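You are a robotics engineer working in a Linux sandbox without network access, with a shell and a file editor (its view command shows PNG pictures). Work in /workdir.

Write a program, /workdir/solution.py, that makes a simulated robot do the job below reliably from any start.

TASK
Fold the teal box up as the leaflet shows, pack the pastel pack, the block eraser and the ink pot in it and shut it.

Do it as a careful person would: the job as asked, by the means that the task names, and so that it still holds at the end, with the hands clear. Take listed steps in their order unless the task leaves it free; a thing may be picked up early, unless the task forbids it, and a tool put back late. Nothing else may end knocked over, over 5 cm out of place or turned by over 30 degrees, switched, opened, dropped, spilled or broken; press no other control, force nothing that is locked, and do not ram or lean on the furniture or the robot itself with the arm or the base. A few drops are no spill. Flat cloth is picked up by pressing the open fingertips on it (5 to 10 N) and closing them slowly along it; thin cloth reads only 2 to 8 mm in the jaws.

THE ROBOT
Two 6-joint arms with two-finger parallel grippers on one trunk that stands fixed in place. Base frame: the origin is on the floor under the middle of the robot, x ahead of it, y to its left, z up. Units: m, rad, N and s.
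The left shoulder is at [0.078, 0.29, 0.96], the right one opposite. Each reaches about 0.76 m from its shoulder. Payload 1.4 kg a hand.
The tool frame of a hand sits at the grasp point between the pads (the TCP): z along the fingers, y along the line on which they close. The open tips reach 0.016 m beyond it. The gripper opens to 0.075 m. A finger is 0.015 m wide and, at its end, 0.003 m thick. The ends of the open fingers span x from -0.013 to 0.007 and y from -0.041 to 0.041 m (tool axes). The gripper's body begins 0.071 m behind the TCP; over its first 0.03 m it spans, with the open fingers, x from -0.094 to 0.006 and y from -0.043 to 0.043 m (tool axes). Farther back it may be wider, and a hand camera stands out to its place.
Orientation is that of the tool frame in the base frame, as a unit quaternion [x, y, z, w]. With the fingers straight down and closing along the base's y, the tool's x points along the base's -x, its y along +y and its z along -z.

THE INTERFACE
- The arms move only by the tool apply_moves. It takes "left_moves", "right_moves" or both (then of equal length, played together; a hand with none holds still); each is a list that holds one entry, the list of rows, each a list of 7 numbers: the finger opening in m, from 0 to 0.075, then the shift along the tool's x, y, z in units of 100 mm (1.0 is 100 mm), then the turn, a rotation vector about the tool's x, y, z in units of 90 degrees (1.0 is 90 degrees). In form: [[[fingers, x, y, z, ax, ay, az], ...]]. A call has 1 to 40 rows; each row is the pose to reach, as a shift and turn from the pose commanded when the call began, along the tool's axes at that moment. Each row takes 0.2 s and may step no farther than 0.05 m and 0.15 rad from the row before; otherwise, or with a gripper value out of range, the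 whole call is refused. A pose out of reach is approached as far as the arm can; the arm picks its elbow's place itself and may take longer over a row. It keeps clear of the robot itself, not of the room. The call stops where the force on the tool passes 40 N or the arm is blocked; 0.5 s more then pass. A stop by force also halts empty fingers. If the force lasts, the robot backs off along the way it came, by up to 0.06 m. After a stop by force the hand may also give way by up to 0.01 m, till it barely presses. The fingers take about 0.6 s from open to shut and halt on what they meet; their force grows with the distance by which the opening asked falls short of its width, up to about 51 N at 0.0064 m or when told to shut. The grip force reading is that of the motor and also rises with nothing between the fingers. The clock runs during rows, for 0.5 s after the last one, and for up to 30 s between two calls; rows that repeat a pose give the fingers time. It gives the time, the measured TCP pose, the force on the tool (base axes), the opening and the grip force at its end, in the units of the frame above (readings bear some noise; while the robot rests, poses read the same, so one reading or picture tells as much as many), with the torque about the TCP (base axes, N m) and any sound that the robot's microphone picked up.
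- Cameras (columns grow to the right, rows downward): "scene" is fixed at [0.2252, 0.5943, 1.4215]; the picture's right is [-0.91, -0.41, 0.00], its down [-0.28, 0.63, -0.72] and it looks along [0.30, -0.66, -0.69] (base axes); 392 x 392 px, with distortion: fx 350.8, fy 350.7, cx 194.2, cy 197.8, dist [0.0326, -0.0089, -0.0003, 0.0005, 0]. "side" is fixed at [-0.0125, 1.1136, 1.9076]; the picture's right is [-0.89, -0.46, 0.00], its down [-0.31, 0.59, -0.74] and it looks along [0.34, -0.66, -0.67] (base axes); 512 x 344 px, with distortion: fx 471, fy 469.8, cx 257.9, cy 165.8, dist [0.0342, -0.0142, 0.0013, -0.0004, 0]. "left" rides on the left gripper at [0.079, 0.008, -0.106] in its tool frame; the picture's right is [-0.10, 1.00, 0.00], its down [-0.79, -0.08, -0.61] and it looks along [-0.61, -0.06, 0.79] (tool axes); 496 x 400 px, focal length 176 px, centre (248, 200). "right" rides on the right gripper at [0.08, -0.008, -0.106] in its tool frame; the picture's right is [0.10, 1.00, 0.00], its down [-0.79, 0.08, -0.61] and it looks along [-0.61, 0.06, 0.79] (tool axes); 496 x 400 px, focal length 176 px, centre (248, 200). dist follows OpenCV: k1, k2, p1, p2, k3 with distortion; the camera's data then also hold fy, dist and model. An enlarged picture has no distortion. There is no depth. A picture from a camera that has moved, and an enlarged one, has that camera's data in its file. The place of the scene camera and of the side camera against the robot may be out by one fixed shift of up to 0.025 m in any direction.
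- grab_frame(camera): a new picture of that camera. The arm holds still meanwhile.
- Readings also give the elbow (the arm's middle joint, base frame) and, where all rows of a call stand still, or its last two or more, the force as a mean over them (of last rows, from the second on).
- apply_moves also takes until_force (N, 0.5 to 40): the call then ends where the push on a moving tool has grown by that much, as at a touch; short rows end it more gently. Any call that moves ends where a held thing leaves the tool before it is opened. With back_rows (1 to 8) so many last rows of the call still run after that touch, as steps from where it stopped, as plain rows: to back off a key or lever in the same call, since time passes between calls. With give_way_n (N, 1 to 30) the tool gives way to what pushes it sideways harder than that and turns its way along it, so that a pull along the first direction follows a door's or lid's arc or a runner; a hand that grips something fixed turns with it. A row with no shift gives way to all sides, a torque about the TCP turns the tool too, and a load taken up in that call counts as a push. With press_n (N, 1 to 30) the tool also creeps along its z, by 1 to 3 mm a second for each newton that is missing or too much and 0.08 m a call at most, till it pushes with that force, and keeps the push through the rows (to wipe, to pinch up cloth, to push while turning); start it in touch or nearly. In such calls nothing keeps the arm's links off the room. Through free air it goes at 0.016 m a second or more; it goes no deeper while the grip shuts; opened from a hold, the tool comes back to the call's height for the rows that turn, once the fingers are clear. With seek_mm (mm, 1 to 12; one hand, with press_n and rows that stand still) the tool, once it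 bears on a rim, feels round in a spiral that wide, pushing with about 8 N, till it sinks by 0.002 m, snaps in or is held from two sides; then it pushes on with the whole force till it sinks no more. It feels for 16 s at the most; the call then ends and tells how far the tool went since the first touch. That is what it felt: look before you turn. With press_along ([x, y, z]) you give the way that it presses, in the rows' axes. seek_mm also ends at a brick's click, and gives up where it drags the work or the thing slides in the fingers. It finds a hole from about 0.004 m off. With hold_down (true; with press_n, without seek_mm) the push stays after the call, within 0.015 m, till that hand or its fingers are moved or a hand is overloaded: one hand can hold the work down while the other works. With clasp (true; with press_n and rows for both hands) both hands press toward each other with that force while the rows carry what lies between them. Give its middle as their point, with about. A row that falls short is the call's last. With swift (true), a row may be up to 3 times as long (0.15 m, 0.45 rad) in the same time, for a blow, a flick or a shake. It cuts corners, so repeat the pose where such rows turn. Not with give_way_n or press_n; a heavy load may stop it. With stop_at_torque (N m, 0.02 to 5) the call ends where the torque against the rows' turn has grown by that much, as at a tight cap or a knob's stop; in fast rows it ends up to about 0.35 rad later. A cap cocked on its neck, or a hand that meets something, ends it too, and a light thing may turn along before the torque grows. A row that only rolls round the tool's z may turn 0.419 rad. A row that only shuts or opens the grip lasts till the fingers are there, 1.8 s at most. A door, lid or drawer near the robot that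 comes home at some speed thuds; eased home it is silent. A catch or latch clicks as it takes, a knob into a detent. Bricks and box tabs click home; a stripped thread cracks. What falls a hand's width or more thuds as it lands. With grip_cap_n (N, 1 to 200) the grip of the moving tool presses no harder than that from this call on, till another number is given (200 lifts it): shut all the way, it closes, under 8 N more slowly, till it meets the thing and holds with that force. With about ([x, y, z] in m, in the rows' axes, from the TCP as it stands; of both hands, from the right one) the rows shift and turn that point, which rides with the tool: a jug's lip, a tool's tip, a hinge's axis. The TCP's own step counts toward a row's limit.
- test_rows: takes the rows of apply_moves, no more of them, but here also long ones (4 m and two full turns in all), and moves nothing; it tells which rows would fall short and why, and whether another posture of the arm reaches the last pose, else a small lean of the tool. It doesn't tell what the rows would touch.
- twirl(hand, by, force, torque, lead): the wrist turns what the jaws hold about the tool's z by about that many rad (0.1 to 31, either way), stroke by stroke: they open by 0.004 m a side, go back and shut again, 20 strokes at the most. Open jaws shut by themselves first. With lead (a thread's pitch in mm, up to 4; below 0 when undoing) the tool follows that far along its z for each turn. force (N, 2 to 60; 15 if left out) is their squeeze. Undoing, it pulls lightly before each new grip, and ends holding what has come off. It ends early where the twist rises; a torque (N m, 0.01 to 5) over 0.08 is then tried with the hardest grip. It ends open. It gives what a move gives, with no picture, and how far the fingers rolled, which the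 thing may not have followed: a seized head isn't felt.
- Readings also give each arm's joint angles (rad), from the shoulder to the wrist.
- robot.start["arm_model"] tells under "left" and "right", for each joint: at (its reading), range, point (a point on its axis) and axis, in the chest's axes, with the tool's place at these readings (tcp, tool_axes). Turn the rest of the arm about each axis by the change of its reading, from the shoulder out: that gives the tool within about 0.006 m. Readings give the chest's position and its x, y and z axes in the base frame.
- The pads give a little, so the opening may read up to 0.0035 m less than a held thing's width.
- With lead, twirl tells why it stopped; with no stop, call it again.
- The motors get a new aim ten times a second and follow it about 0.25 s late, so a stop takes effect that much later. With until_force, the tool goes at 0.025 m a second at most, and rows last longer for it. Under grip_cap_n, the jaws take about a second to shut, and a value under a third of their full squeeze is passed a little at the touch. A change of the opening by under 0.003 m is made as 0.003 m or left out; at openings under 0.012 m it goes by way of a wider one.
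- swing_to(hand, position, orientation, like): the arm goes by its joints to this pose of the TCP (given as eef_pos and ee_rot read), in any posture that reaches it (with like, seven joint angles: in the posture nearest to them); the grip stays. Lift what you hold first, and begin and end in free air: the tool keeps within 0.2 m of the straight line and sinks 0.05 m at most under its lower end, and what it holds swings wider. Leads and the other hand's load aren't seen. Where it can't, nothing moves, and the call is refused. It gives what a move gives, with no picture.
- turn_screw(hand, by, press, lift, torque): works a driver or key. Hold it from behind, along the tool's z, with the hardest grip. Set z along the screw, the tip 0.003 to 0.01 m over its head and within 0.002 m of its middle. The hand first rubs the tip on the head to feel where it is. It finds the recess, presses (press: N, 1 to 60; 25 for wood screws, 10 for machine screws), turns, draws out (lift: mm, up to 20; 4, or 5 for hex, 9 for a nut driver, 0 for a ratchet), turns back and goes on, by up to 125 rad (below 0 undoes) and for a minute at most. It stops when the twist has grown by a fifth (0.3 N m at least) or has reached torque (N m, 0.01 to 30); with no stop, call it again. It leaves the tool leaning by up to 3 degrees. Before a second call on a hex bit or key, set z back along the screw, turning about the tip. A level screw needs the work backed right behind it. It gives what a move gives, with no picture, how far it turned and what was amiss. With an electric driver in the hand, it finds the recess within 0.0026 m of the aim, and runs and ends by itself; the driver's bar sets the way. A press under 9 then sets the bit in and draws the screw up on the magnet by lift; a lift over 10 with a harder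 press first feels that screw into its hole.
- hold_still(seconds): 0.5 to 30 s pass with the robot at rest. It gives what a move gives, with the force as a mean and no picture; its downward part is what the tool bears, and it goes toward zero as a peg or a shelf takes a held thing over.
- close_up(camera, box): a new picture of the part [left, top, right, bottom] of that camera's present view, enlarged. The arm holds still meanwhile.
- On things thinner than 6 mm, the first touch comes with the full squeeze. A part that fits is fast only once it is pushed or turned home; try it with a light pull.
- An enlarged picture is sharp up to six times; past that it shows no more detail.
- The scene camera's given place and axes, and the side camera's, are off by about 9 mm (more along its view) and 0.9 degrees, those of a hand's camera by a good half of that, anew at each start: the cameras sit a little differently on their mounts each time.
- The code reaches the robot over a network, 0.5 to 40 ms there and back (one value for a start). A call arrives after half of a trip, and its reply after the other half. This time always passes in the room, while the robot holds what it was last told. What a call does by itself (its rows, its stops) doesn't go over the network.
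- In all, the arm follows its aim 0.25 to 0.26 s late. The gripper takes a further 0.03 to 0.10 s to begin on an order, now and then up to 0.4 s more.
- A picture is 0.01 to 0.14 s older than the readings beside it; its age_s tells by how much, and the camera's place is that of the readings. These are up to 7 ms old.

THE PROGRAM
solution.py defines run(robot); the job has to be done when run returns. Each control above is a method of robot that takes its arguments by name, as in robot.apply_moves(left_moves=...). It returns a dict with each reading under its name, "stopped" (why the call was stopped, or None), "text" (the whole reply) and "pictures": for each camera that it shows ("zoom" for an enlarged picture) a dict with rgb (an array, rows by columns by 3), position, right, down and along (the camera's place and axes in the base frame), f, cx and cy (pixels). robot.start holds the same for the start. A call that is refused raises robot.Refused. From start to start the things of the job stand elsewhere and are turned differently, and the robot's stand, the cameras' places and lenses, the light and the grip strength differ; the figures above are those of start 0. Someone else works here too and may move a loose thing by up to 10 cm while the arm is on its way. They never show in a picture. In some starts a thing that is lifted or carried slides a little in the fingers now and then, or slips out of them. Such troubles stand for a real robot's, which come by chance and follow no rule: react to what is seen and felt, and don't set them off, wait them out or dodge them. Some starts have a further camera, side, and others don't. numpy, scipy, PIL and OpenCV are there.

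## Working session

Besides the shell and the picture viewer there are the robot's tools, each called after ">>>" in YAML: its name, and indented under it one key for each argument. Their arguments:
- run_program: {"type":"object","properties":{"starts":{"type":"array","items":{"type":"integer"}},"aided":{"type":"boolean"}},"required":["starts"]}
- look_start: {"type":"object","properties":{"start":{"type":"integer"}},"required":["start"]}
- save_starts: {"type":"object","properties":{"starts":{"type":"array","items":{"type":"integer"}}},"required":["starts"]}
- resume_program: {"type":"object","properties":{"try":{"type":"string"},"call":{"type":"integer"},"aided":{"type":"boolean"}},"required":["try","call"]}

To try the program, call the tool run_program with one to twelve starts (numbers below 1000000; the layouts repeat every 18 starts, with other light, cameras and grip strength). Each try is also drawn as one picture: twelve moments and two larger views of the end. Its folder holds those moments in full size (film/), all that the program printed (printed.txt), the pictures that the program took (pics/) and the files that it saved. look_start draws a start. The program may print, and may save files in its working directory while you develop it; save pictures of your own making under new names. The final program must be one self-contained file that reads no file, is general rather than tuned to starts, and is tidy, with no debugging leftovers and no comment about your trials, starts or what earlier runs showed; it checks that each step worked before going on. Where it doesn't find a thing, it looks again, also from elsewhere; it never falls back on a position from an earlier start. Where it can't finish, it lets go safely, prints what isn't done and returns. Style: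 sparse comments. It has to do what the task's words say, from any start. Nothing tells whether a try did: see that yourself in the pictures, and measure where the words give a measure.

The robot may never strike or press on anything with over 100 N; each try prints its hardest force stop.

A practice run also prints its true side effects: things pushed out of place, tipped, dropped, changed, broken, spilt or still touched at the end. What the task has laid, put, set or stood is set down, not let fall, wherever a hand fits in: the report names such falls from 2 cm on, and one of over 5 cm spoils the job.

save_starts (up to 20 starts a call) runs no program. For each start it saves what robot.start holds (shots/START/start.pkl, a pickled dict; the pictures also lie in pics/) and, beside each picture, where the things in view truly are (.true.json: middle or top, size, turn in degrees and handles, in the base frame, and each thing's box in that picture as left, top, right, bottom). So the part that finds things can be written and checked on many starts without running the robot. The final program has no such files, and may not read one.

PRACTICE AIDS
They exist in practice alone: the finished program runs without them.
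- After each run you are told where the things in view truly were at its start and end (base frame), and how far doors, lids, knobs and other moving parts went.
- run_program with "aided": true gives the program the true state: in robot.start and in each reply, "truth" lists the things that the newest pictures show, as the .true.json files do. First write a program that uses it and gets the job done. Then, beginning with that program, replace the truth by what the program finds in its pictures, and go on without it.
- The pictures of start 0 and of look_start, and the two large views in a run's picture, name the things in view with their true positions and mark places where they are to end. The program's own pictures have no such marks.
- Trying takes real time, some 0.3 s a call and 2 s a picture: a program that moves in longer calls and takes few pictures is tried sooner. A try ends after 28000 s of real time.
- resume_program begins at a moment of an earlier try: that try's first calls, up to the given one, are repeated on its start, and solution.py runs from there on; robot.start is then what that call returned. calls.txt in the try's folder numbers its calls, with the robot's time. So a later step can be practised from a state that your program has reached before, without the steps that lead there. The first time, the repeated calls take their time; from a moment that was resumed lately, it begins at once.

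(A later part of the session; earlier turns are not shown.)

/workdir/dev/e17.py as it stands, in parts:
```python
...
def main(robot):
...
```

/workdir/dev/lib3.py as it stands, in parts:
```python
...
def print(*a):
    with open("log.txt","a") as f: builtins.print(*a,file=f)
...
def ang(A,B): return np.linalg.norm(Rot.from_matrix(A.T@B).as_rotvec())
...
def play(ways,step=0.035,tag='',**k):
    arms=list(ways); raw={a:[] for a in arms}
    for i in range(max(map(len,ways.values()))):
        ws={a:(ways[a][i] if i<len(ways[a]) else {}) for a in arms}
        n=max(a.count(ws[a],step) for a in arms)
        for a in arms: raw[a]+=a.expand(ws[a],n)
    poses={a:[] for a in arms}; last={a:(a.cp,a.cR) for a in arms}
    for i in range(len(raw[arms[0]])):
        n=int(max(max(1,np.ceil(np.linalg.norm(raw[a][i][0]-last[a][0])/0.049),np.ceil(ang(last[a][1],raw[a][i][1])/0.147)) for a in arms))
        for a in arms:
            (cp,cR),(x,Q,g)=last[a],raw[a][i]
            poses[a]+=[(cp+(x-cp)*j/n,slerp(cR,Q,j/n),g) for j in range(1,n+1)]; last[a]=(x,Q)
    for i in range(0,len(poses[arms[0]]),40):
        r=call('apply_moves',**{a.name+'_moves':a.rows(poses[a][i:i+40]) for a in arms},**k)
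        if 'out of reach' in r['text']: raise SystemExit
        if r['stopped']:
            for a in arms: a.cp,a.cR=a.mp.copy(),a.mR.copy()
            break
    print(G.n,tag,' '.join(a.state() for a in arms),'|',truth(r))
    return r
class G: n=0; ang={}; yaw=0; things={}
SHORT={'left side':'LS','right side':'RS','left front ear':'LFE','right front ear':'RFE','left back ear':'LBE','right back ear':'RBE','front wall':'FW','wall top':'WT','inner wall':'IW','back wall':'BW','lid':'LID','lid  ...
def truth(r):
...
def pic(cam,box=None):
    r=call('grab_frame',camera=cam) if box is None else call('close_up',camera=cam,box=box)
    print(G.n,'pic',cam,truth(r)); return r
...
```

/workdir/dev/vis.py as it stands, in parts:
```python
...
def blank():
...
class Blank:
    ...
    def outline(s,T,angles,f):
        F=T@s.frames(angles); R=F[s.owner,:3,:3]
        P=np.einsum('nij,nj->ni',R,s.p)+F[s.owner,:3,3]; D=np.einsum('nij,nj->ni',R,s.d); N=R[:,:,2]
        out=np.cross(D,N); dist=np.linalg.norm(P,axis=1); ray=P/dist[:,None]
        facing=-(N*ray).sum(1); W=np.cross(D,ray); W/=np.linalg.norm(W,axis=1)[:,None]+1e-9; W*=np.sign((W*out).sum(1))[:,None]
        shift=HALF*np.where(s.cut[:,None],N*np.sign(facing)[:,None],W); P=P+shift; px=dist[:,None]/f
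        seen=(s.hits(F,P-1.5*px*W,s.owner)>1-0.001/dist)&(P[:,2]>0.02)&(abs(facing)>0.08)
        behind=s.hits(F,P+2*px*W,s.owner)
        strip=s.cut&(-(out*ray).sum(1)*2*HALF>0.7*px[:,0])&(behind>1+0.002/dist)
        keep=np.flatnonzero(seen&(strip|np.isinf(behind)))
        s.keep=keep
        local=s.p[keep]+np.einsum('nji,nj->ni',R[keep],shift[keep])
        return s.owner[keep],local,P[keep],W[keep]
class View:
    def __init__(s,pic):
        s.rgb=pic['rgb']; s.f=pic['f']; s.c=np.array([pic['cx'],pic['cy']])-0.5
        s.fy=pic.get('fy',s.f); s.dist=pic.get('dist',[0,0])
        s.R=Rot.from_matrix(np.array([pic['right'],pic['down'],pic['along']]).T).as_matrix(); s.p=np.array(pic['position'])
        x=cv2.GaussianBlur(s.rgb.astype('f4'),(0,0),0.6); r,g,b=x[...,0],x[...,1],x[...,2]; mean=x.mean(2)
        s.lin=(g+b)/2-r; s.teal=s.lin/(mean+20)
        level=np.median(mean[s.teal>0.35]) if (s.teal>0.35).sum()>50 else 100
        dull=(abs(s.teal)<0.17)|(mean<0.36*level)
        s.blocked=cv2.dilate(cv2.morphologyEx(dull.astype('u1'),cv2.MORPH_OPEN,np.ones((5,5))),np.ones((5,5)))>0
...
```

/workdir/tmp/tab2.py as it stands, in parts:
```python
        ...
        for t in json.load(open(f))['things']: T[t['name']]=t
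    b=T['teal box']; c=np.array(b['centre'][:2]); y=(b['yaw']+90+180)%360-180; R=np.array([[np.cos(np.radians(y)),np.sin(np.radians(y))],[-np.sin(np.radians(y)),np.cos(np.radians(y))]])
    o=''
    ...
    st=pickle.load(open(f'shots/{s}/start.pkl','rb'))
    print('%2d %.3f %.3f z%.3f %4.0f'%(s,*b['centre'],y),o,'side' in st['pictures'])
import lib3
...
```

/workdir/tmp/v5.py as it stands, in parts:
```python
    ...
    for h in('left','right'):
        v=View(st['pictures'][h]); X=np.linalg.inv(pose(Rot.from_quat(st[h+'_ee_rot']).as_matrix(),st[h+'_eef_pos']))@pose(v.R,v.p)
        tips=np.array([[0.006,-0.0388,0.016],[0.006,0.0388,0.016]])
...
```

View /workdir/tmp/a.png

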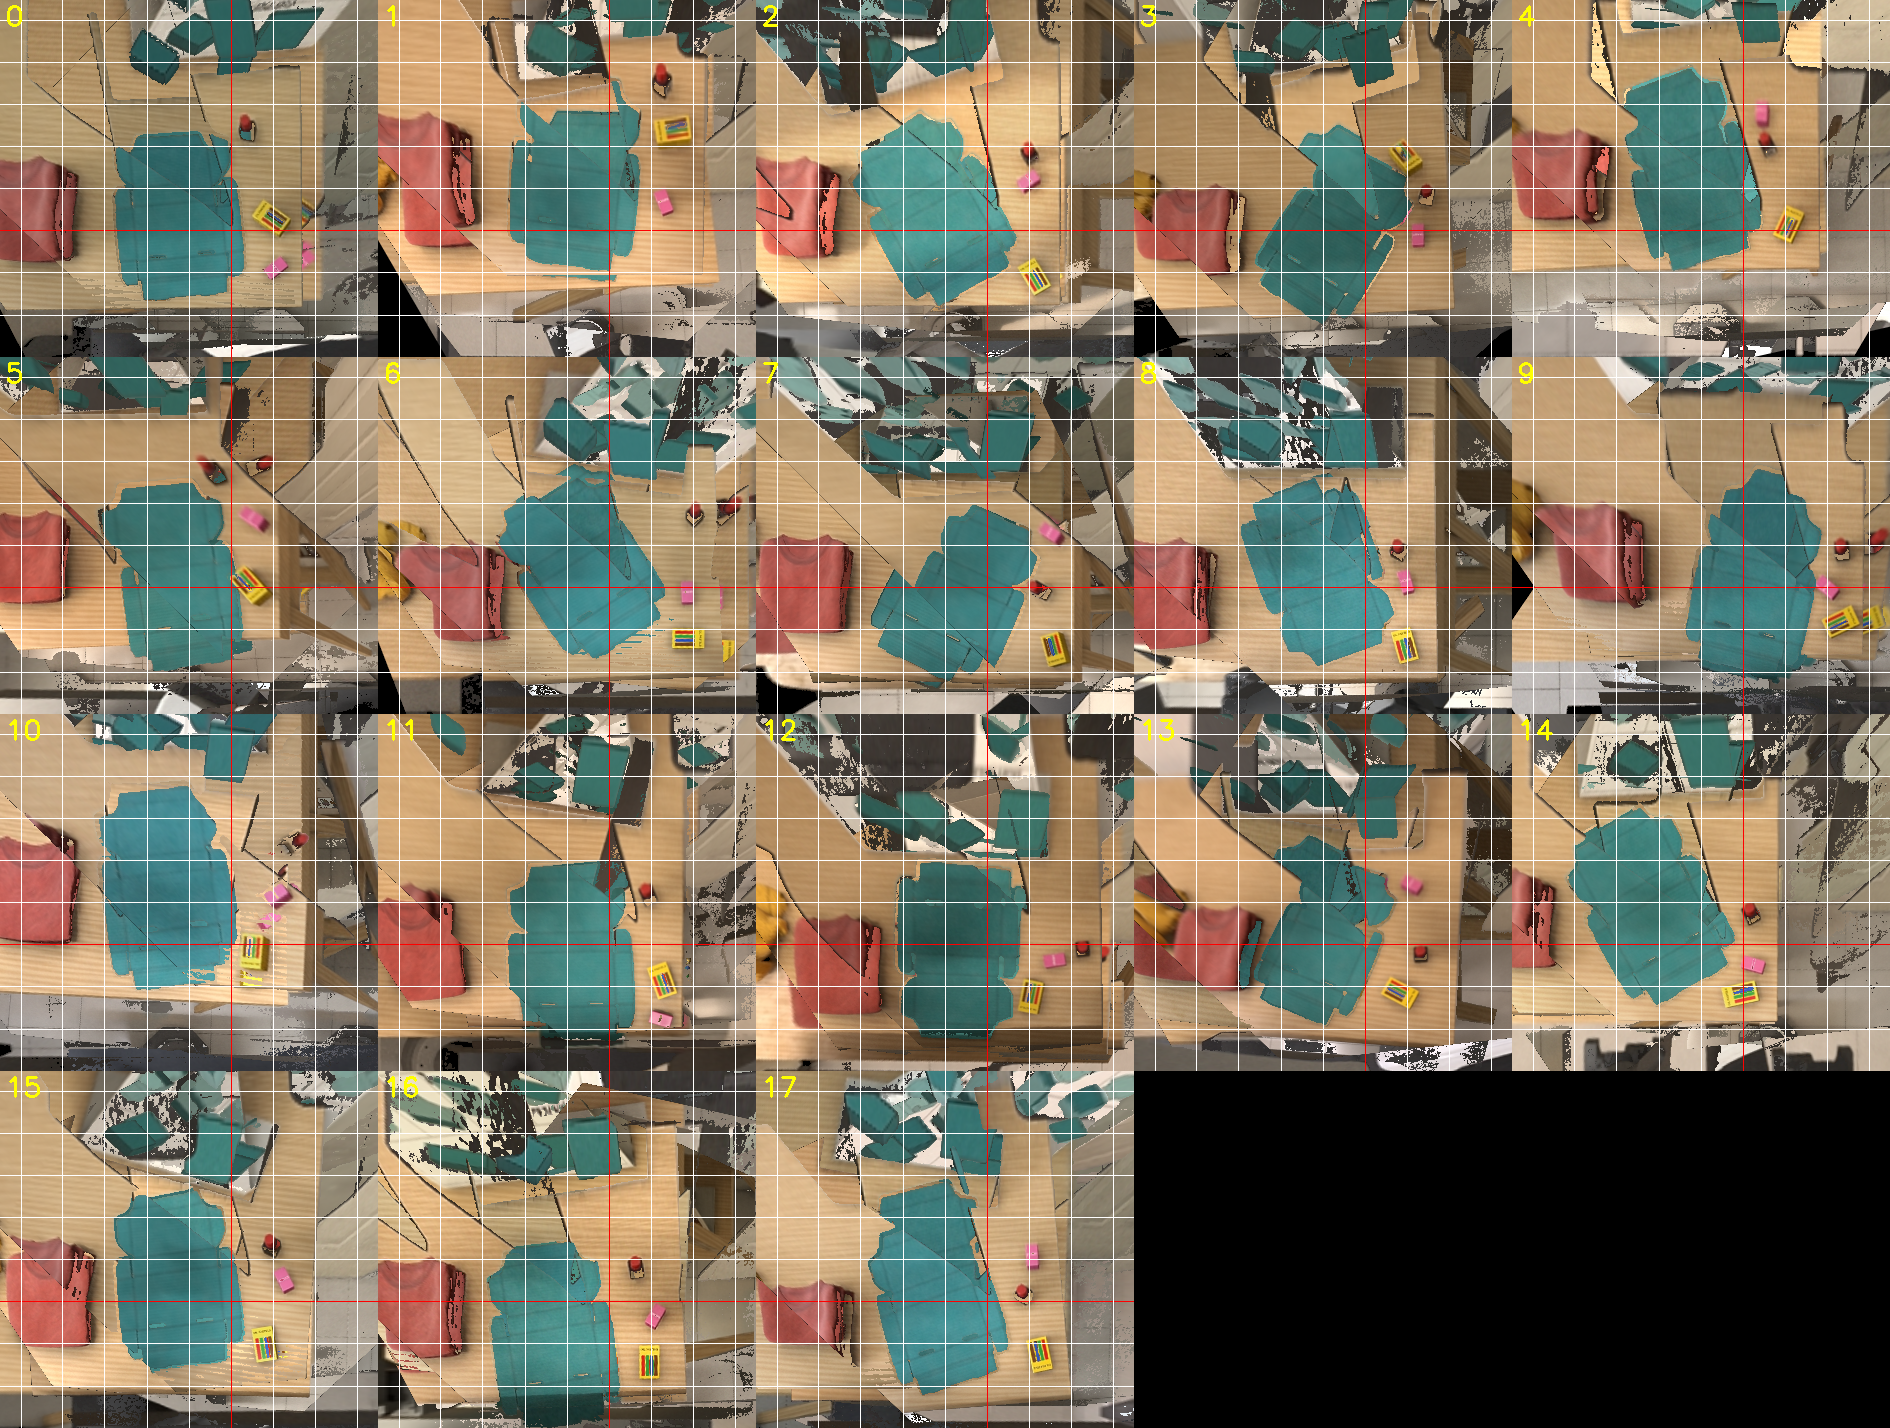

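```bash
mkdir -p /workdir/src && cd /workdir/src && cat > a_math.py <<'E'
"""Folds the teal mailer box, packs three things in it and shuts it.

Most places are given in the box's frame: origin under the middle of its floor,
U toward the lid, V to the left, UP upward. Lengths are in m, angles in degrees.
"""
import itertools

import cv2
import numpy as np
from scipy.ndimage import map_coordinates
from scipy.spatial.transform import Rotation

U, V, UP = np.eye(3)
ZERO = np.zeros(3)
DOWN = np.diag([-1.0, 1.0, -1.0])


class Trouble(Exception):
    """A step can't go on as planned."""


def vec(*values):
    return np.array(values, float)


def norm(x):
    return np.linalg.norm(x, axis=-1)


def turn(axis, degrees):
    (x, y, z), t = axis, np.radians(degrees)
    k = np.array([[0, -z, y], [z, 0, -x], [-y, x, 0]])
    return np.eye(3) + np.sin(t) * k + (1 - np.cos(t)) * k @ k


def rotvec(R):
    return Rotation.from_matrix(R).as_rotvec()


def slerp(A, B, t):
    return A @ Rotation.from_rotvec(rotvec(A.T @ B) * t).as_matrix()


def frame(R, p):
    T = np.eye(4)
    T[:3, :3], T[:3, 3] = R, p
    return T


def apply(T, points):
    return points @ T[:3, :3].T + T[:3, 3]


def bearing(x, y):
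    return np.degrees(np.arctan2(y, x))


def wrap(degrees, period=360):
    return (degrees + period / 2) % period - period / 2


E
cat > b_model.py <<'E'
# ---------------------------------------------------------------- the blank

HALF = 0.0015
SLOT = np.array([(-60, 37.5), (-55.3, 37.5), (-55.3, 74.5), (-60, 74.5)]) / 1e3


def cut_pattern():
    """Each panel's parent, hinge (point and axis) and outline on the flat blank, in mm."""
    panels = {}
    for name, parent, u0, v0, u1, v1 in [
            ('floor', None, -64, 101.5, 64, 101.5), ('front', 'floor', -64, 102.5, -107.3, 102.5),
            ('top', 'front', -107.3, 98.5, -113.7, 98.5), ('inner', 'top', -113.7, 98, -153.8, 98),
            ('back', 'floor', 64, 101.5, 107.3, 101.5), ('lid', 'back', 107.3, 97, 225, 97),
            ('flap', 'lid', 225, 91, 257, 80.5)]:
        panels[name] = parent, (u0, 0), -np.sign(u0) * V, [(u0, v0), (u1, v1), (u1, -v1), (u0, -v0)]
    for s, n in SIDES.items():
        for name, parent, (u, v), axis, outline in [
                ('side', 'floor', (0, 101.5), s * U, [(-60.5, 101.5), (-60.5, 145), (60.5, 145), (60.5, 101.5)]),
                ('front ear', n + 'side', (-60.5, 124), V,
                 [(-60.5, 105), (-115, 105), (-115, 133), (-95, 143), (-60.5, 143)]),
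                ('back ear', n + 'side', (60.5, 124), -V,
                 [(60.5, 105), (60.5, 143), (90, 143), (108.5, 133), (108.5, 105)]),
                ('tab', 'inner', (-153.8, 56), V, [(-153.8, 39), (-156.8, 41), (-156.8, 72), (-153.8, 74)]),
                ('wing', 'lid', (170, 97), s * U,
                 [(110.7, 97), (114, 105.5), (121, 114.3), (133, 123.7), (149, 131.5), (201, 131.5), (215, 97)])]:
            panels[n + name] = parent, (u, s * v), axis, [(a, s * b) for a, b in outline]
    return panels


def inside(points, polygon):
    edge = np.roll(polygon, -1, 0) - polygon
    normal = np.c_[-edge[:, 1], edge[:, 0]]
    return (points @ normal.T >= (normal * polygon).sum(1)).all(-1)


def anticlockwise(polygon):
    (x, y), (nx, ny) = polygon.T, np.roll(polygon, -1, 0).T
    return polygon if (x * ny - y * nx).sum() > 0 else polygon[::-1]


class Blank:
    """The jointed model of the box and the edges of it that a camera sees."""

    def __init__(self):
        panels = cut_pattern()
        self.names = list(panels)
        self.parent = {k: p[0] for k, p in panels.items()}
        self.pivot = {k: vec(*p[1], 0) / 1e3 for k, p in panels.items()}
        self.axis = {k: p[2] for k, p in panels.items()}
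        self.polygon = {k: anticlockwise(np.array(p[3]) / 1e3) for k, p in panels.items()}
        slots = [('floor', anticlockwise(SLOT * [1, s])[::-1]) for s in SIDES]
        samples = []
        for name, polygon in list(self.polygon.items()) + slots:
            joined = [self.polygon[k] for k in self.names if self.parent[k] == name or self.parent[name] == k]
            for a, b in zip(polygon, np.roll(polygon, -1, 0)):
                count, along = max(1, int(norm(b - a) / 0.004)), (b - a) / norm(b - a)
                for p in a + np.outer((np.arange(count) + 0.5) / count, b - a):
                    crease = any(inside(p + 2e-4 * vec(along[1], -along[0]), other) for other in joined)
                    samples.append([*p, 0, *along, 0, self.names.index(name), not crease])
        samples = np.array(samples)
        self.point, self.along = samples[:, :3], samples[:, 3:6]
        self.owner, self.cut = samples[:, 6].astype(int), samples[:, 7] > 0

    def frames(self, angles):
        out = {'floor': frame(np.eye(3), HALF * UP)}
        for name in self.names[1:]:
            R, pivot = turn(self.axis[name], angles.get(name, 0)), self.pivot[name]
            out[name] = out[self.parent[name]] @ frame(R, pivot - R @ pivot)
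        return out

    def stack(self, angles):
        return np.array(list(self.frames(angles).values()))

    def branch(self, names):
        """Which panels move with these hinges."""
        moved = set(names)
        for name in self.names:
            if self.parent[name] in moved:
                moved.add(name)
        return np.array([name in moved for name in self.names])

    def cloud(self, angles):
        T = self.stack(angles)[self.owner]
        return np.einsum('nij,nj->ni', T[:, :3, :3], self.point) + T[:, :3, 3]

    def depth(self, frames, rays, skip):
        depth = np.full(len(rays), np.inf)
        for i, (T, polygon) in enumerate(zip(frames, self.polygon.values())):
            R, t = T[:3, :3], T[:3, 3]
            normal = R[:, 2] * -np.sign(R[:, 2] @ t)
            k = (t @ normal + HALF) / np.minimum(rays @ normal, -1e-9)
            hit = inside((rays * k[:, None] - t) @ R[:, :2], polygon) & (k > 0) & (skip != i)
            depth[hit] = np.minimum(depth[hit], k[hit])
        return depth

    def outline(self, T, angles, focal):
        """Where teal ends in a view: panel, place on it, place before the camera, outward direction."""
        frames = T @ self.stack(angles)
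        R = frames[self.owner, :3, :3]
        P = np.einsum('nij,nj->ni', R, self.point) + frames[self.owner, :3, 3]
        along, normal = np.einsum('nij,nj->ni', R, self.along), R[:, :, 2]
        out, distance = np.cross(along, normal), norm(P)
        ray = P / distance[:, None]
        facing = -(normal * ray).sum(1)
        across = np.cross(along, ray)
        across *= (np.sign((across * out).sum(1)) / (norm(across) + 1e-9))[:, None]
        shift = HALF * np.where(self.cut[:, None], normal * np.sign(facing)[:, None], across)
        P, pixel = P + shift, distance[:, None] / focal
        seen = self.depth(frames, P - 1.5 * pixel * across, self.owner) > 1 - 0.001 / distance
        behind = self.depth(frames, P + 2 * pixel * across, self.owner)
        bare_edge = self.cut & (-(out * ray).sum(1) * 2 * HALF > 0.7 * pixel[:, 0]) & (behind > 1 + 0.002 / distance)
        keep = seen & (P[:, 2] > 0.02) & (abs(facing) > 0.08) & (bare_edge | np.isinf(behind))
        local = self.point[keep] + np.einsum('nji,nj->ni', R[keep], shift[keep])
        return self.owner[keep], local, P[keep], across[keep]


class View:
    """A picture with its lens."""

    def __init__(self, picture):
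        self.rgb, self.focal = picture['rgb'], picture['f']
        self.centre = vec(picture['cx'], picture['cy']) - 0.5
        self.scale = vec(self.focal, picture.get('fy', self.focal))
        self.bend = picture.get('dist', [0, 0])
        axes = np.array([picture['right'], picture['down'], picture['along']]).T
        self.pose = frame(Rotation.from_matrix(axes).as_matrix(), picture['position'])
        self.smooth = cv2.GaussianBlur(self.rgb.astype('f4'), (0, 0), 0.6)
        self.grey = self.smooth.mean(2)
        self.tint = self.smooth[..., 1:].mean(2) - self.smooth[..., 0]
        self.teal = self.tint / (self.grey + 20)
        card = self.teal > 0.35
        level = np.median(self.grey[card]) if card.sum() > 50 else 100
        dull = ((abs(self.teal) < 0.17) | (self.grey < 0.36 * level)).astype('u1')
        self.blocked = cv2.dilate(cv2.morphologyEx(dull, cv2.MORPH_OPEN, np.ones((5, 5))), np.ones((5, 5))) > 0

    def pixel(self, P):
        x = P[..., :2] / np.maximum(P[..., 2:], 1e-3)
        r2 = np.minimum((x * x).sum(-1, keepdims=True), 1)
        return x * (1 + self.bend[0] * r2 + self.bend[1] * r2 * r2) * self.scale + self.centre

    def edges(self, P, across, reach):
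        """Seeks the nearest end of teal across each point, within reach pixels."""
        at = self.pixel(P)
        way = self.pixel(P + 1e-4 * across) - at
        way /= norm(way)[:, None] + 1e-12
        size = np.array(self.teal.shape[::-1])
        col, row = np.clip(np.round(at).astype(int), 0, size - 1).T
        usable = (at > 3).all(1) & (at < size - 4).all(1) & ~self.blocked[row, col]
        steps = np.arange(-reach - 2, reach + 2.1, 0.5)
        lines = (at[:, None] + steps[None, :, None] * way[:, None]).transpose(2, 0, 1)[::-1]
        teal, tint = (map_coordinates(a, lines, order=1, mode='nearest') for a in (self.teal, self.tint))
        drop = tint[:, 3:-5] - tint[:, 5:-3]
        good = (teal[:, :-8] > 0.3) & (teal[:, 1:-7] - teal[:, 7:-1] > 0.25)
        good &= map_coordinates(self.blocked, lines[:, :, 4:-4], order=0, mode='nearest') == 0
        good[:, 1:-1] &= (drop[:, 1:-1] >= drop[:, :-2]) & (drop[:, 1:-1] > drop[:, 2:])
        good[:, [0, -1]] = False
        i, j = np.arange(len(at)), np.argmin(np.where(good, abs(steps[4:-4]), 1e3), 1).clip(1, drop.shape[1] - 2)
        a, b, c = drop[i, j - 1], drop[i, j], drop[i, j + 1]
        off = steps[4:-4][j] + 0.25 * np.clip((c - a) / np.maximum(2 * b - a - c, 1e-6), -1, 1)
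        return at, way, off, usable, usable & good[i, j]

    def fingertip(self, guess, reach=22, zoom=4):
        grey = cv2.GaussianBlur(self.rgb.astype('f4').max(2), (0, 0), 0.5)
        patch = cv2.getRectSubPix(grey, (2 * reach, 2 * reach), tuple(map(float, guess)))
        patch = cv2.resize(patch, None, fx=zoom, fy=zoom, interpolation=cv2.INTER_CUBIC)
        band = reach * zoom // 2
        dark, light = np.percentile(patch[-band:], 12), np.median(patch[:band])
        count, label = cv2.connectedComponents((patch < dark + min(0.5 * (light - dark), 45)).astype('u1'))
        rooted = np.bincount(label[-1], minlength=count)
        rooted[0] = 0
        rows, cols = np.nonzero(label == rooted.argmax())
        if light < 1.35 * dark + 10 or rooted.max() == 0 or rows.min() < 2:
            return None
        end = rows < rows.min() + 0.16 * band
        return guess + vec(cols[end].mean() + 0.5, rows.min()) / zoom - reach


E
sed -i 's/^HALF = 0.0015$/HALF = 0.0015\nSIDES = {1: '"'left '"', -1: '"'right '"'}/' b_model.py
cat > c_arm.py <<'E'
# ---------------------------------------------------------------- the arms

JOINTS = [0, 1, 3, 4, 5, 6]
STIFFNESS = vec(80, 80, 80, 10, 10, 10)
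STICTION = vec(5, 18, 16, 20, 22, 22) / 1e3
TIP = 0.016


class Chain:
    """One arm's kinematics."""

    def __init__(self, model, chest):
        self.rest, self.limits, self.point, self.axis = (
            np.array(model[key])[JOINTS] for key in ('at', 'range', 'point', 'axis'))
        self.point += chest
        self.axis /= norm(self.axis)[:, None]
        self.tcp = np.array(model['tcp']) + chest
        self.tool = Rotation.from_matrix(np.array(model['tool_axes']).T).as_matrix()

    def forward(self, q):
        """The TCP's place, axes and Jacobian."""
        R, t, points, axes = np.eye(3), ZERO, [], []
        for point, axis, angle in zip(self.point, self.axis, np.degrees(q - self.rest)):
            points.append(R @ point + t)
            axes.append(R @ axis)
            R = R @ turn(axis, angle)
            t = points[-1] - R @ point
        p = R @ self.tcp + t
        return p, R @ self.tool, np.c_[np.cross(axes, p - points), axes].T

    def inverse(self, p, R, q, margin):
        weight = vec(1, 1, 1, 0.2, 0.2, 0.2)
        for _ in range(25):
            at, axes, J = self.forward(q)
            miss = np.r_[p - at, rotvec(R @ axes.T)] * weight
            if norm(miss) < 2e-5:
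                break
            J = J * weight[:, None]
            step = J.T @ np.linalg.solve(J @ J.T + 1e-4 * np.eye(6), miss)
            q, before = np.clip(q + step * min(1, 0.6 / abs(step).max()), *(self.limits + [margin, -margin]).T), q
            if abs(q - before).max() < 1e-5:
                break
        return q if norm(miss) < 1e-3 else None


class Hand:
    """One arm. Its soft joints are led by the load and the friction they have to overcome."""

    def __init__(self, cell, name, start):
        self.cell, self.name, self.side = cell, name, 1 if name == 'left' else -1
        self.chain = Chain(start['arm_model'][name], np.array(start['chest position']))
        self.read(start)
        self.lag = np.array([-STICTION, STICTION])
        self.finger, self.gap, self.grip = 0, self.opening, None
        self.resume()
        self.mount = np.linalg.inv(self.sent) @ View(start['pictures'][name]).pose
        self.looked_from = self.q

    def read(self, reply):
        R = Rotation.from_quat(reply[self.name + '_ee_rot']).as_matrix()
        self.tool = frame(R, reply[self.name + '_eef_pos'])
        self.q = np.array(reply[self.name + '_joint angles'])[JOINTS]
        exact = self.chain.inverse(self.tool[:3, 3], R, self.q, -0.1)
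        self.q = self.q if exact is None else exact
        self.opening = reply[self.name + '_opening']

    def resume(self):
        """Starts afresh from where the hand is."""
        self.sent, self.told, self.aim = self.tool, self.q, self.q
        self.way, self.push, self.twist = np.zeros(6), ZERO, ZERO

    def point(self, gap):
        """The working point: between the fingertips, or the inner face of one."""
        return vec(0, self.finger * gap / 2, TIP)

    def place(self, q, gap):
        p, R, J = self.chain.forward(q + self.cell.offset(self))
        T = np.linalg.inv(self.cell.box())
        lever = R @ self.point(gap)
        J = np.r_[T[:3, :3] @ (J[:3] + np.cross(J[3:].T, lever).T), T[:3, :3] @ J[3:]]
        return apply(T, p + lever), T[:3, :3] @ R, J

    @property
    def at(self):
        return self.place(self.q, self.opening)[0]

    @property
    def goal(self):
        return self.place(self.aim, self.gap)[:2]

    def solve(self, p, R, gap=0, near=None, margin=0.04):
        box, offset = self.cell.box(), self.cell.offset(self)
        p, R = apply(box, p - R @ self.point(gap)), box[:3, :3] @ R
        if near is None:
            near = self.chain.rest.copy()
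            near[5] = 0
            here, axes, J = self.chain.forward(near)
            shoulder = self.chain.point[0]
            swing = bearing(*(p - shoulder)[:2]) - bearing(*(here - shoulder)[:2])
            near[0] += np.radians(swing) * J[5, 0]
            near[5] = np.radians(wrap(bearing(*R[:2, 1]) - bearing(*axes[:2, 1]) - swing)) * J[5, 5]
        q = self.chain.inverse(p, R, near + offset, margin)
        return None if q is None else q - offset

    def lead(self, q, J, push, twist):
        slack = self.lag.mean(0) + self.way * (self.lag[1] - self.lag[0]) / 2
        return np.clip(q + slack + J.T @ np.r_[push, twist] / STIFFNESS, *(self.chain.limits + [0.02, -0.02]).T)

    def rows_for(self, stop):
        p, R = self.goal
        to, axes = self.place(stop['q'], self.gap)[:2] if 'q' in stop else (stop.get('p', p), stop.get('R', R))
        return int(np.ceil(max(stop.get('rows', 1), norm(to - p) / stop.get('pace', 0.04),
                               norm(rotvec(R.T @ axes)) / 0.135, abs(stop.get('gap', self.gap) - self.gap) / 0.026,
                               norm(stop.get('push', self.push) - self.push) / 4)))

    def expand(self, stop, count):
        """Joint commands that lead to a stop: p and R or q, gap, grip, push and twist."""
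        (p, R), first, commands = self.goal, self.aim, []
        self.grip = stop.get('grip', self.grip)
        for t in np.arange(1, count + 1) / count:
            gap, push, twist = (old + t * (stop.get(key, old) - old)
                                for key, old in (('gap', self.gap), ('push', self.push), ('twist', self.twist)))
            if 'q' in stop:
                q = first + t * (stop['q'] - first)
            else:
                q = self.solve(p + t * (stop.get('p', p) - p), slerp(R, stop.get('R', R), t), gap, self.aim)
            if q is None:
                raise Trouble(f'the {self.name} hand does not reach')
            self.way, self.aim = np.clip(self.way + (q - self.aim) / 0.003, -1, 1), q
            commands.append(np.r_[self.lead(q, self.place(q, gap)[2], push, twist),
                                  gap if self.grip is None else self.grip])
        self.gap, self.push, self.twist = gap, push, twist
        return commands

    def rows(self, commands):
        back, rows = np.linalg.inv(self.sent), []
        for command in commands:
            p, R, _ = self.chain.forward(command[:6])
            self.sent, self.told = frame(R, p), command[:6]
            T = back @ self.sent
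            rows.append([float(np.clip(command[6], 0, 0.075)), *(T[:3, 3] * 10).tolist(),
                         *(rotvec(T[:3, :3]) * 2 / np.pi).tolist()])
        return [rows]

    def go(self, *stops, **options):
        return self.cell.play({self: stops}, **options)

    def learn(self):
        """After a move through free air: how far each joint trails."""
        miss = self.aim - self.q
        self.lag += miss * np.clip([1 - self.way, 1 + self.way], 0, 1)
        middle, half = self.lag.mean(0), np.clip((self.lag[1] - self.lag[0]) / 2, 0.4 * STICTION, 1.8 * STICTION)
        self.lag = middle.clip(-0.05, 0.05) + np.array([-half, half])

    def settle(self, within=0.001):
        """Works the hand onto its goal in free air."""
        for _ in range(4):
            miss = self.aim - self.q
            off = norm(self.at - self.place(self.aim, self.opening)[0])
            log('  settle', self.name, '%.1f' % (off * 1e3), np.round(miss * 1e3), self.way, np.round((self.told - self.q) * 1e3), np.round(self.q, 2))  #D
            self.learn()
            if off < within and abs(miss).max() < 0.015:
                return
            self.way = np.where(abs(miss) > 0.0015, np.sign(miss), self.way)
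            self.go(dict(q=self.aim, rows=2))

    def feel(self):
        """The push that the working point exerts, from how far it has been held back."""
        p, _, J = self.place(self.q, self.opening)
        give = J[:3] / STIFFNESS @ J[:3].T
        return self.push + np.linalg.solve(give, self.place(self.aim, self.opening)[0] - p)


E
cat > d_cell.py <<'E'
# ---------------------------------------------------------------- the work cell

LASTING = np.radians(vec(1.5, 2.5, 2.5, 3, 3, 3))
LOCAL = np.radians(vec(0.3, 0.5, 0.6, 1, 0.8, 0.8))


class Cell:
    """Both arms and the box, with a running estimate of the box's place and of the arms' reading errors."""

    def __init__(self, robot):
        self.robot, self.blank, self.angles = robot, Blank(), {}
        # State: box x, y, z, yaw; then each arm's lasting and local joint errors.
        self.state = np.r_[0.4, 0.1, 0.74, 0, np.zeros(24)]
        self.doubt = np.diag(np.r_[0.05, 0.05, 0.005, 0.1, LASTING, LOCAL, LASTING, LOCAL] ** 2)
        self.hands = {s: Hand(self, name.strip(), robot.start) for s, name in SIDES.items()}

    def call(self, control, **arguments):
        reply = getattr(self.robot, control)(**arguments)
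        for hand in self.hands.values():
            if hand.name + '_eef_pos' in reply:
                hand.read(reply)
        note(self, control, reply)  #D
        return reply

    def box(self, state=None):
        state = self.state if state is None else state
        return frame(turn(UP, np.degrees(state[3])), state[:3])

    def errors(self, hand):
        first = 4 if hand.side > 0 else 16
        return np.arange(first, first + 6), np.arange(first + 6, first + 12)

    def offset(self, hand):
        return self.state[np.array(self.errors(hand))].sum(0)

    def unsettle(self, distance, degrees):
        """The box may have moved by about this much."""
        self.doubt[[0, 1, 3], [0, 1, 3]] += vec(distance, distance, np.radians(degrees)) ** 2

    def anchor(self, hand):
        """Makes the robot's commanded pose known."""
        self.call('swing_to', hand=hand.name, position=hand.tool[:3, 3].tolist(),
                  orientation=Rotation.from_matrix(hand.tool[:3, :3]).as_quat().tolist()) if False else None

    def play(self, ways, **options):
        """Leads the hands through their stops, together."""
        before = {hand: dict(vars(hand)) for hand in ways}
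        commands = {hand: [np.r_[hand.told, 0]] for hand in ways}
        try:
            for stops in itertools.zip_longest(*ways.values(), fillvalue={}):
                count = max(hand.rows_for(stop) for hand, stop in zip(ways, stops))
                for hand, stop in zip(ways, stops):
                    commands[hand] += hand.expand(stop, count)
        except Trouble:
            for hand in ways:
                vars(hand).update(before[hand])
            raise
        splits = np.max([np.ceil(self.strides(hand, commands[hand])) for hand in ways], 0).clip(1).astype(int)
        for hand, c in commands.items():
            commands[hand] = [np.r_[(a + (b - a) * (i + 1) / n)[:6], b[6]]
                              for a, b, n in zip(c, c[1:], splits) for i in range(n)]
        for i in range(0, splits.sum(), 40):
            moves = {hand.name + '_moves': hand.rows(commands[hand][i:i + 40]) for hand in ways}
            reply = self.call('apply_moves', **moves, **options)
            if reply['stopped'] or 'out of reach' in reply['text']:
                for hand in ways:
                    hand.resume()
                raise Trouble('a move was cut short')
        return reply

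    @staticmethod
    def strides(hand, commands):
        """Each step as a share of the longest row."""
        poses = [hand.chain.forward(c[:6]) for c in commands]
        return [max(norm(b[0] - a[0]) / 0.048, norm(rotvec(a[1].T @ b[1])) / 0.144) for a, b in zip(poses, poses[1:])]

    def picture(self, camera):
        return View(self.call('grab_frame', camera=camera)['pictures'][camera])

    def camera(self, hand, x=None):
        """From the box's frame to the hand camera's; x holds a box place and joint errors."""
        x = np.r_[self.state[:4], self.offset(hand)] if x is None else x
        p, R, _ = hand.chain.forward(hand.q + x[4:10])
        return np.linalg.inv(frame(R, p) @ hand.mount) @ self.box(x)

    def calibrate(self, hand, view):
        """Shifts the camera's mount so that the open fingertips lie where they show."""
        tips = np.array([[0.006, s * 0.0396, TIP] for s in SIDES])

        def shown(shift):
            return view.pixel(apply(np.linalg.inv(hand.mount), tips - shift)).ravel()

        seen, shift = [view.fingertip(guess) for guess in shown(ZERO).reshape(2, 2)], ZERO
        if any(tip is None for tip in seen):
            return False
        for _ in range(3):
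            J = np.array([shown(shift + d) - shown(shift) for d in np.eye(3) * 1e-4]).T / 1e-4
            shift = shift + np.linalg.lstsq(J, np.ravel(seen) - shown(shift), rcond=None)[0]
        if norm(shift) > 0.02:
            return False
        hand.mount = frame(np.eye(3), shift) @ hand.mount
        return True

    def match(self, hand, view, x, doubt, angles, free, reaches, hidden=()):
        """Fits box place, joint errors (x) and the free hinges (name: doubt) to the edges in a view."""
        start = np.r_[self.state[:4], self.offset(hand), [angles.get(k, 0) for k in free]]
        x, skip = np.r_[x, start[10:]], self.blank.branch(hidden)
        prior = np.diag(np.r_[np.zeros(10), [d ** -2.0 for d in free.values()]])
        prior[:10, :10] = np.linalg.inv(doubt)
        probes = np.diag(np.r_[np.full(10, 1e-5), np.full(len(free), 1e-2)])

        def model(x):
            return self.camera(hand, x), {**angles, **dict(zip(free, x[10:]))}

        def misses(x):
            T, folds = model(x)
            P = np.einsum('nij,nj->ni', (T @ self.blank.stack(folds))[owner, :3], local)
            return ((view.pixel(P) - goal) * way).sum(1)

        for reach in reaches:
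            owner, local, P, across = self.blank.outline(*model(x), view.focal)
            at, way, off, usable, found = view.edges(P, across, reach)
            usable, found = usable & ~skip[owner], found & ~skip[owner]
            owner, local, way = owner[found], np.c_[local[found], np.ones(found.sum())], way[found]
            goal, blur = at[found] + off[found, None] * way, max(0.7, reach / 4)
            for _ in range(3):
                miss = misses(x)
                J = np.array([(misses(x + d) - miss) / d.sum() for d in probes]).T
                weight = 0.3 / (blur * (1 + (miss / blur) ** 2)) ** 2
                information = J.T @ (J * weight[:, None]) + prior
                x = x - np.linalg.solve(information, J.T @ (weight * miss) + prior @ (x - start))
        hits = int((abs(misses(x)) < 1.5).sum())
        return dict(x=x[:10], angles=model(x)[1], doubt=np.linalg.inv(information), hits=hits,
                    share=hits / max(usable.sum(), 1))

    def agreement(self, hand, view, x, angles):
        _, _, P, across = self.blank.outline(self.camera(hand, x), angles, view.focal)
        _, _, off, usable, found = view.edges(P, across, 3)
        return (found * np.exp(-(off / 2) ** 2) - 0.35 * usable).sum()

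    def fit(self, hand, view, ranges):
        """The best reading of a view, with the hinges in ranges anywhere between their bounds."""
        lasting, local = self.errors(hand)
        kept = np.exp(-0.02 - norm((hand.q - hand.looked_from) * [1, 1, 1, 1, 1, 0.5]) / 0.8)
        self.state[local] *= kept
        self.doubt[local] *= kept
        self.doubt[:, local] *= kept
        self.doubt[local, local] += (1 - kept ** 2) * LOCAL ** 2
        hand.looked_from = hand.q
        pick = np.eye(28)[np.r_[0:4, lasting]] + np.r_[np.zeros((4, 28)), np.eye(28)[local]]
        doubt = pick @ self.doubt @ pick.T
        angles = {**self.angles, **{k: np.clip(self.angles.get(k, 0), *r) for k, r in ranges.items()}}
        folded = {k: 2 for k in self.angles if k not in ranges}
        best = None
        for reaches in (12, 8, 5, 3), (30, 20, 12, 8, 5, 3):
            fit = self.match(hand, view, pick @ self.state, doubt, angles, folded, reaches, ranges)
            for name, (low, high) in ranges.items():
                fit['angles'][name] = max(np.linspace(low, high, int((high - low) / 3) + 2), key=lambda a: (
                    self.agreement(hand, view, fit['x'], {**fit['angles'], name: a})))
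            if ranges:
                fit = self.match(hand, view, fit['x'], doubt, fit['angles'],
                                 {**folded, **dict.fromkeys(ranges, 8)}, (5, 3, 3))
            best = fit if best is None or fit['hits'] > best['hits'] else best
            if best['share'] > 0.85 and best['hits'] > 100:
                break
        return dict(best, pick=pick, before=doubt)

    def accept(self, fit):
        pick, before = fit['pick'], fit['before']
        gain = self.doubt @ pick.T @ np.linalg.inv(before)
        self.state = self.state + gain @ (fit['x'] - pick @ self.state)
        self.doubt = self.doubt - gain @ (before - fit['doubt'][:10, :10]) @ gain.T
        self.doubt = (self.doubt + self.doubt.T) / 2
        self.angles = fit['angles']

    def look(self, hand, ranges=None):
        view = self.picture(hand.name)
        seen(self, hand, view, ranges)  #D
        fit = self.fit(hand, view, ranges or {})
        good = fit['hits'] > 40 and fit['share'] > 0.55
        if good:
            self.accept(fit)
        report(self, hand, view, fit)  #D
        return good

    def top_view(self, view, T, layer, height=0.0, grid=0.005):
        """A layer of a view as seen from above in the base frame; T leads from there to the camera."""
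        x, y = np.meshgrid(np.arange(0, 1, grid), np.arange(-0.5, 0.6, grid), indexing='ij')
        P = apply(T, np.stack([x, y, np.full_like(x, self.state[2] + height)], -1))
        at = np.where(P[..., 2:] > 0.03, view.pixel(P), -9).astype('f4')
        return cv2.remap(layer.astype('f4'), at[..., 0], at[..., 1], cv2.INTER_LINEAR)

    def find_blank(self, hand, view):
        """Searches a whole view for the flat blank."""
        T = self.camera(hand) @ np.linalg.inv(self.box())
        votes = self.top_view(view, T, np.where(view.teal > 0.3, 1, -1) * ~view.blocked)
        votes, guesses = np.pad(votes, 60), []
        for yaw in range(-180, 180, 5):
            shape = np.zeros((121, 121), 'u1')
            for polygon in self.blank.polygon.values():
                cv2.fillPoly(shape, [np.round(polygon @ turn(UP, yaw)[:2, :2].T / 0.005 + 60).astype('i4')[:, ::-1]], 1)
            score = cv2.matchTemplate(votes, 2 * shape.astype('f4') - cv2.dilate(shape, np.ones((13, 13))), cv2.TM_CCORR)
            row, col = np.unravel_index(score.argmax(), score.shape)
            guesses.append((score.max(), row * 0.005, col * 0.005 - 0.5, yaw))
        best, fits = max(guesses), []
        self.unsettle(0.05, 6)
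        for _, x, y, yaw in best, max(g for g in guesses if abs(wrap(g[3] - best[3])) > 120):
            self.state[[0, 1, 3]] = x, y, np.radians(yaw)
            fits.append((self.fit(hand, view, {}), self.state[:4].copy()))
        fit, self.state[:4] = max(fits, key=lambda f: f[0]['hits'])
        good = fit['hits'] > 120 and fit['share'] > 0.65
        if good:
            self.accept(fit)
        report(self, hand, view, fit, [(f['hits'], round(f['share'], 2)) for f, _ in fits])  #D
        return good


E
cat > h_dev.py <<'E'
import pickle, time
np.set_printoptions(precision=3, suppress=True, linewidth=200)
class D: n = 0; ang = {}; said = {}; things = {}; box = None; t = 0; keep = True
def log(*a):
    with open('log.txt', 'a') as f: print(*a, file=f)
NAMES = {'front wall': 'front', 'wall top': 'top', 'inner wall': 'inner', 'back wall': 'back', 'lid flap': 'flap', 'left lid wing': 'left wing', 'right lid wing': 'right wing'}
def short(k): return ''.join(w[0] for w in k.split()).upper() if ' ' in k else k
def mm(x): return np.round(np.array(x) * 1e3).astype(int)
KNOWN = ('t:', 'left_', 'right_', 'chest', 'left joints', 'right joints', 'truth', 'stops so')
def note(cell, control, r):
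    D.n += control != 'start'; D.t = r.get('t', D.t)
    for t in r.get('truth', []):
        n = t['name']; D.things[n] = t
        if n == 'teal box': D.box = t
        elif 'now' in t: D.ang[NAMES.get(n[9:], n[9:])] = t['now']
    if control in ('apply_moves', 'hold_still', 'swing_to'):
        for l in r['text'].split('\n'):
            if l.strip() and not l.startswith(KNOWN): log('   >>', D.n, l[:220])
def changes():
    out = []
    if D.box:
        b = (*D.box['centre'][:2], wrap(D.box['yaw'] + 90), D.box['tilt'])
        o = D.said.get('box')
        if o is None or (abs(np.subtract(b, o)) > [0.0015, 0.0015, 0.5, 0.5]).any(): out.append('box %.3f %.3f %.0f t%.0f' % b); D.said['box'] = b
    for k, a in D.ang.items():
        if abs(a - D.said.get(k, 0)) > 1: out.append('%s %.0f' % (short(k), a)); D.said[k] = a
    return ' '.join(out)
def say(tag, *hands):
    log(D.n, 't%.0f' % D.t, tag, ' '.join('%s at%s e%s f%s op%.1f' % (h.name[0], mm(h.at), mm(h.at - h.goal[0]), np.round(h.feel()).astype(int), h.opening * 1e3) for h in hands), '|', changes())
def seen(cell, hand, view, ranges):
    if D.keep: pickle.dump(dict(state=snapshot(cell), hand=hand.side, ranges=ranges, rgb=view.rgb, f=view.focal, c=view.centre, truth=dict(D.ang)), open('look_%03d.pkl' % D.n, 'wb'))
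def overlay(cell, hand, view, fit, k=2):
    im = cv2.resize(view.rgb[..., ::-1].copy(), None, fx=k, fy=k, interpolation=cv2.INTER_CUBIC)
    _, _, P, W = cell.blank.outline(cell.camera(hand, fit['x']), fit['angles'], view.focal); u, n, off, usable, found = view.edges(P, W, 3)
    for p, a, b, o in zip(u, usable, found, off):
        if abs(p).max() < 2000: cv2.circle(im, tuple(np.round(((p + 0.5) * k - 0.5) * 16).astype(int).tolist()), 20, (0, 255, 255) if b and abs(o) < 1.5 else (0, 0, 255) if a else (255, 0, 255), -1, cv2.LINE_AA, 4)
    return im
def report(cell, hand, view, fit, *more):
    cv2.imwrite('fit_%03d.jpg' % D.n, overlay(cell, hand, view, fit))
    bad = ['%s %.0f(%.0f)' % (short(k), a, D.ang.get(k, np.nan)) for k, a in fit['angles'].items() if not abs(a - D.ang.get(k, -99)) < 2.5]
    log(D.n, 'look', hand.name[0], fit['hits'], '%.2f' % fit['share'], 'at', mm(hand.at), 'e', mm(hand.at - hand.goal[0]), 'box %.3f %.3f %.0f' % (*cell.state[:2], np.degrees(cell.state[3])), *bad, *more, '|', changes())
def snapshot(cell):
    return dict(cell={k: v for k, v in vars(cell).items() if k not in ('robot', 'hands', 'blank')}, hands={s: {k: v for k, v in vars(h).items() if k != 'cell'} | {'chain': vars(h.chain)} for s, h in cell.hands.items()}, D=dict(n=D.n, ang=D.ang))
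def mark(cell, tag):
    pickle.dump(snapshot(cell), open('state_%s.pkl' % tag, 'wb')); log('MARK', tag, D.n, 't%.0f' % D.t, {short(k): round(v) for k, v in D.ang.items() if abs(v) > 1})
def restore(cls, robot, d):
    cell = cls.__new__(cls); vars(cell).update(d['cell']); cell.robot, cell.blank, cell.hands = robot, Blank(), {}
    for s, v in d['hands'].items():
        h = cell.hands[s] = Hand.__new__(Hand); vars(h).update(v); h.cell = cell; h.chain = Chain.__new__(Chain); vars(h.chain).update(v['chain'])
    D.n = d['D']['n']; D.ang = dict(d['D']['ang'])
    return cell
def load(cls, robot, *paths):
    ds = [pickle.load(open('/workdir/runs/' + p, 'rb')) for p in paths]
    d = min(ds, key=lambda d: norm(d['hands'][1]['tool'][:3, 3] - robot.start['left_eef_pos']) + norm(d['hands'][-1]['tool'][:3, 3] - robot.start['right_eef_pos']))
    cell = restore(cls, robot, d); note(cell, 'start', robot.start); return cell
def guarded(main):
    def run(robot):
        try: main(robot)
        except Trouble as e: log('TROUBLE', e, D.n, changes())
        except Exception:
            import traceback; log(traceback.format_exc()[-900:])
    return run
E
cat > /workdir/tmp/t1.py <<'E'
import pickle,os,time,json,glob
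src=''.join(open('/workdir/src/'+f).read() for f in('a_math.py','b_model.py','c_arm.py','d_cell.py','h_dev.py')); exec(src)
os.makedirs('/workdir/tmp/o',exist_ok=True); os.chdir('/workdir/tmp/o'); log=print
class Rb: pass
for s in range(18):
    rb=Rb(); rb.start=pickle.load(open(f'/workdir/shots/{s}/start.pkl','rb'))
    T=[t for f in glob.glob(f'/workdir/shots/{s}/pics/*.true.json') for t in json.load(open(f))['things'] if t['name']=='teal box'][0]
    D.box=T; D.n=s; t=time.time()
    c=Cell(rb)
    for h in c.hands.values():
        v=View(rb.start['pictures'][h.name]); ok=c.calibrate(h,v); assert ok
        if h.side>0: c.find_blank(h,v)
        else: f=c.fit(h,v,{}); c.accept(f); report(c,h,v,f,'%.1fs'%(time.time()-t))
E
python3 /workdir/tmp/t1.py
```

```text
0 look l 355 0.98 at [-102   43  257] e [0 0 0] box 0.420 0.106 6 [(355, np.float64(0.98)), (130, np.float64(0.39))] | box 0.411 0.104 5 t0
0 look r 298 0.96 at [-132 -248  238] e [0 0 0] box 0.415 0.104 4 0.9s | 
1 look l 283 0.85 at [-141   12  195] e [0 0 0] box 0.463 0.080 -6 [(283, np.float64(0.85)), (55, np.float64(0.18))] | box 0.458 0.070 -8 t0
1 look r 282 0.88 at [ -66 -253  188] e [0 0 0] box 0.455 0.071 -10 0.8s | 
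2 look l 274 0.74 at [-67  85 225] e [0 0 0] box 0.406 0.090 31 [(274, np.float64(0.74)), (83, np.float64(0.26))] | box 0.408 0.099 29 t0
2 look r 273 0.95 at [-225 -174  270] e [0 0 0] box 0.403 0.091 29 0.8s | 
3 look l 297 0.90 at [ -85 -105  235] e [0 0 0] box 0.383 0.141 -31 [(297, np.float64(0.9)), (114, np.float64(0.37))] | box 0.388 0.128 -33 t0
3 look r 286 0.90 at [  65 -258  222] e [0 0 0] box 0.387 0.142 -29 0.8s | 
4 look l 277 0.93 at [-178   90  266] e [0 0 0] box 0.492 0.128 19 [(277, np.float64(0.93)), (140, np.float64(0.52))] | box 0.500 0.120 16 t0
4 look r 199 0.85 at [-210 -237  191] e [0 0 0] box 0.490 0.128 18 0.7s | 
5 look l 298 0.87 at [-19  86 191] e [0 0 0] box 0.399 0.101 9 [(298, np.float64(0.87)), (94, np.float64(0.29))] | box 0.379 0.108 6 t0
5 look r 155 0.79 at [-172 -541  232] e [0 0 0] box 0.391 0.099 6 0.8s | 
6 look l 290 0.93 at [-48  91 191] e [0 0 0] box 0.417 0.031 30 [(290, np.float64(0.93)), (94, np.float64(0.32))] | box 0.417 0.035 31 t0
6 look r 293 0.96 at [-206 -108  221] e [0 0 0] box 0.416 0.030 30 0.7s | 
7 look l 340 0.94 at [-43 -24 193] e [0 0 0] box 0.364 0.122 -26 [(340, np.float64(0.94)), (95, np.float64(0.29))] | box 0.362 0.113 -25 t0
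7 look r 223 0.92 at [ 150 -560  229] e [0 0 0] box 0.363 0.118 -25 0.7s | 
8 look l 316 0.94 at [ 107 -115  197] e [0 0 0] box 0.502 0.109 -156 [(316, np.float64(0.94)), (138, np.float64(0.39))] | box 0.493 0.110 -161 t0
8 look r 275 0.93 at [264 181 228] e [0 0 0] box 0.492 0.103 -160 0.7s | 
9 look l 251 0.87 at [-77  22 195] e [0 0 0] box 0.321 -0.010 -16 [(251, np.float64(0.87)), (87, np.float64(0.27))] | box 0.346 -0.006 -14 t0
9 look r 209 0.92 at [   8 -272  189] e [0 0 0] box 0.328 -0.002 -14 0.8s | 
10 look l 337 0.96 at [-160   38  261] e [0 0 0] box 0.472 0.121 8 [(337, np.float64(0.96)), (143, np.float64(0.46))] | box 0.465 0.128 10 t0
10 look r 220 0.87 at [-293 -547  233] e [0 0 0] box 0.472 0.121 8 0.6s | 
11 look l 248 0.83 at [ 47  93 192] e [0 0 0] box 0.312 0.057 6 [(248, np.float64(0.83)), (81, np.float64(0.27))] | box 0.314 0.078 2 t0
11 look r 188 0.81 at [  29 -265  191] e [0 0 0] box 0.302 0.071 3 0.8s | 
12 look l 186 0.58 at [168  15 201] e [0 0 0] box 0.435 0.050 175 [(186, np.float64(0.58)), (66, np.float64(0.2))] | box 0.433 0.058 177 t0
12 look r 218 0.65 at [ 94 304 260] e [0 0 0] box 0.423 0.063 177 0.7s | 
13 look l 340 0.93 at [-64  15 209] e [0 0 0] box 0.381 0.158 -24 [(340, np.float64(0.93)), (82, np.float64(0.25))] | box 0.392 0.167 -18 t0
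13 look r 217 0.61 at [   7 -289  227] e [0 0 0] box 0.398 0.174 -18 0.6s | 
14 look l 299 0.98 at [-85  77 193] e [0 0 0] box 0.436 0.186 29 [(299, np.float64(0.98)), (116, np.float64(0.41))] | box 0.446 0.194 30 t0
14 look r 234 0.89 at [-238 -175  193] e [0 0 0] box 0.438 0.193 30 0.8s | 
15 look l 316 0.97 at [-85   8 195] e [0 0 0] box 0.390 0.131 9 [(316, np.float64(0.97)), (95, np.float64(0.32))] | box 0.399 0.130 10 t0
15 look r 248 0.93 at [ -86 -275  189] e [0 0 0] box 0.394 0.134 10 0.8s | 
16 look l 241 0.97 at [ 76  55 192] e [0 0 0] box 0.277 0.118 6 [(241, np.float64(0.97)), (83, np.float64(0.32))] | box 0.284 0.128 7 t0
16 look r 245 0.93 at [ -45 -206  234] e [0 0 0] box 0.279 0.126 7 0.7s | 
17 look l 346 0.96 at [-80  71 263] e [0 0 0] box 0.380 0.107 14 [(346, np.float64(0.96)), (126, np.float64(0.39))] | box 0.391 0.117 13 t0
17 look r 281 0.95 at [-146 -232  233] e [0 0 0] box 0.382 0.117 16 0.7s | 
```

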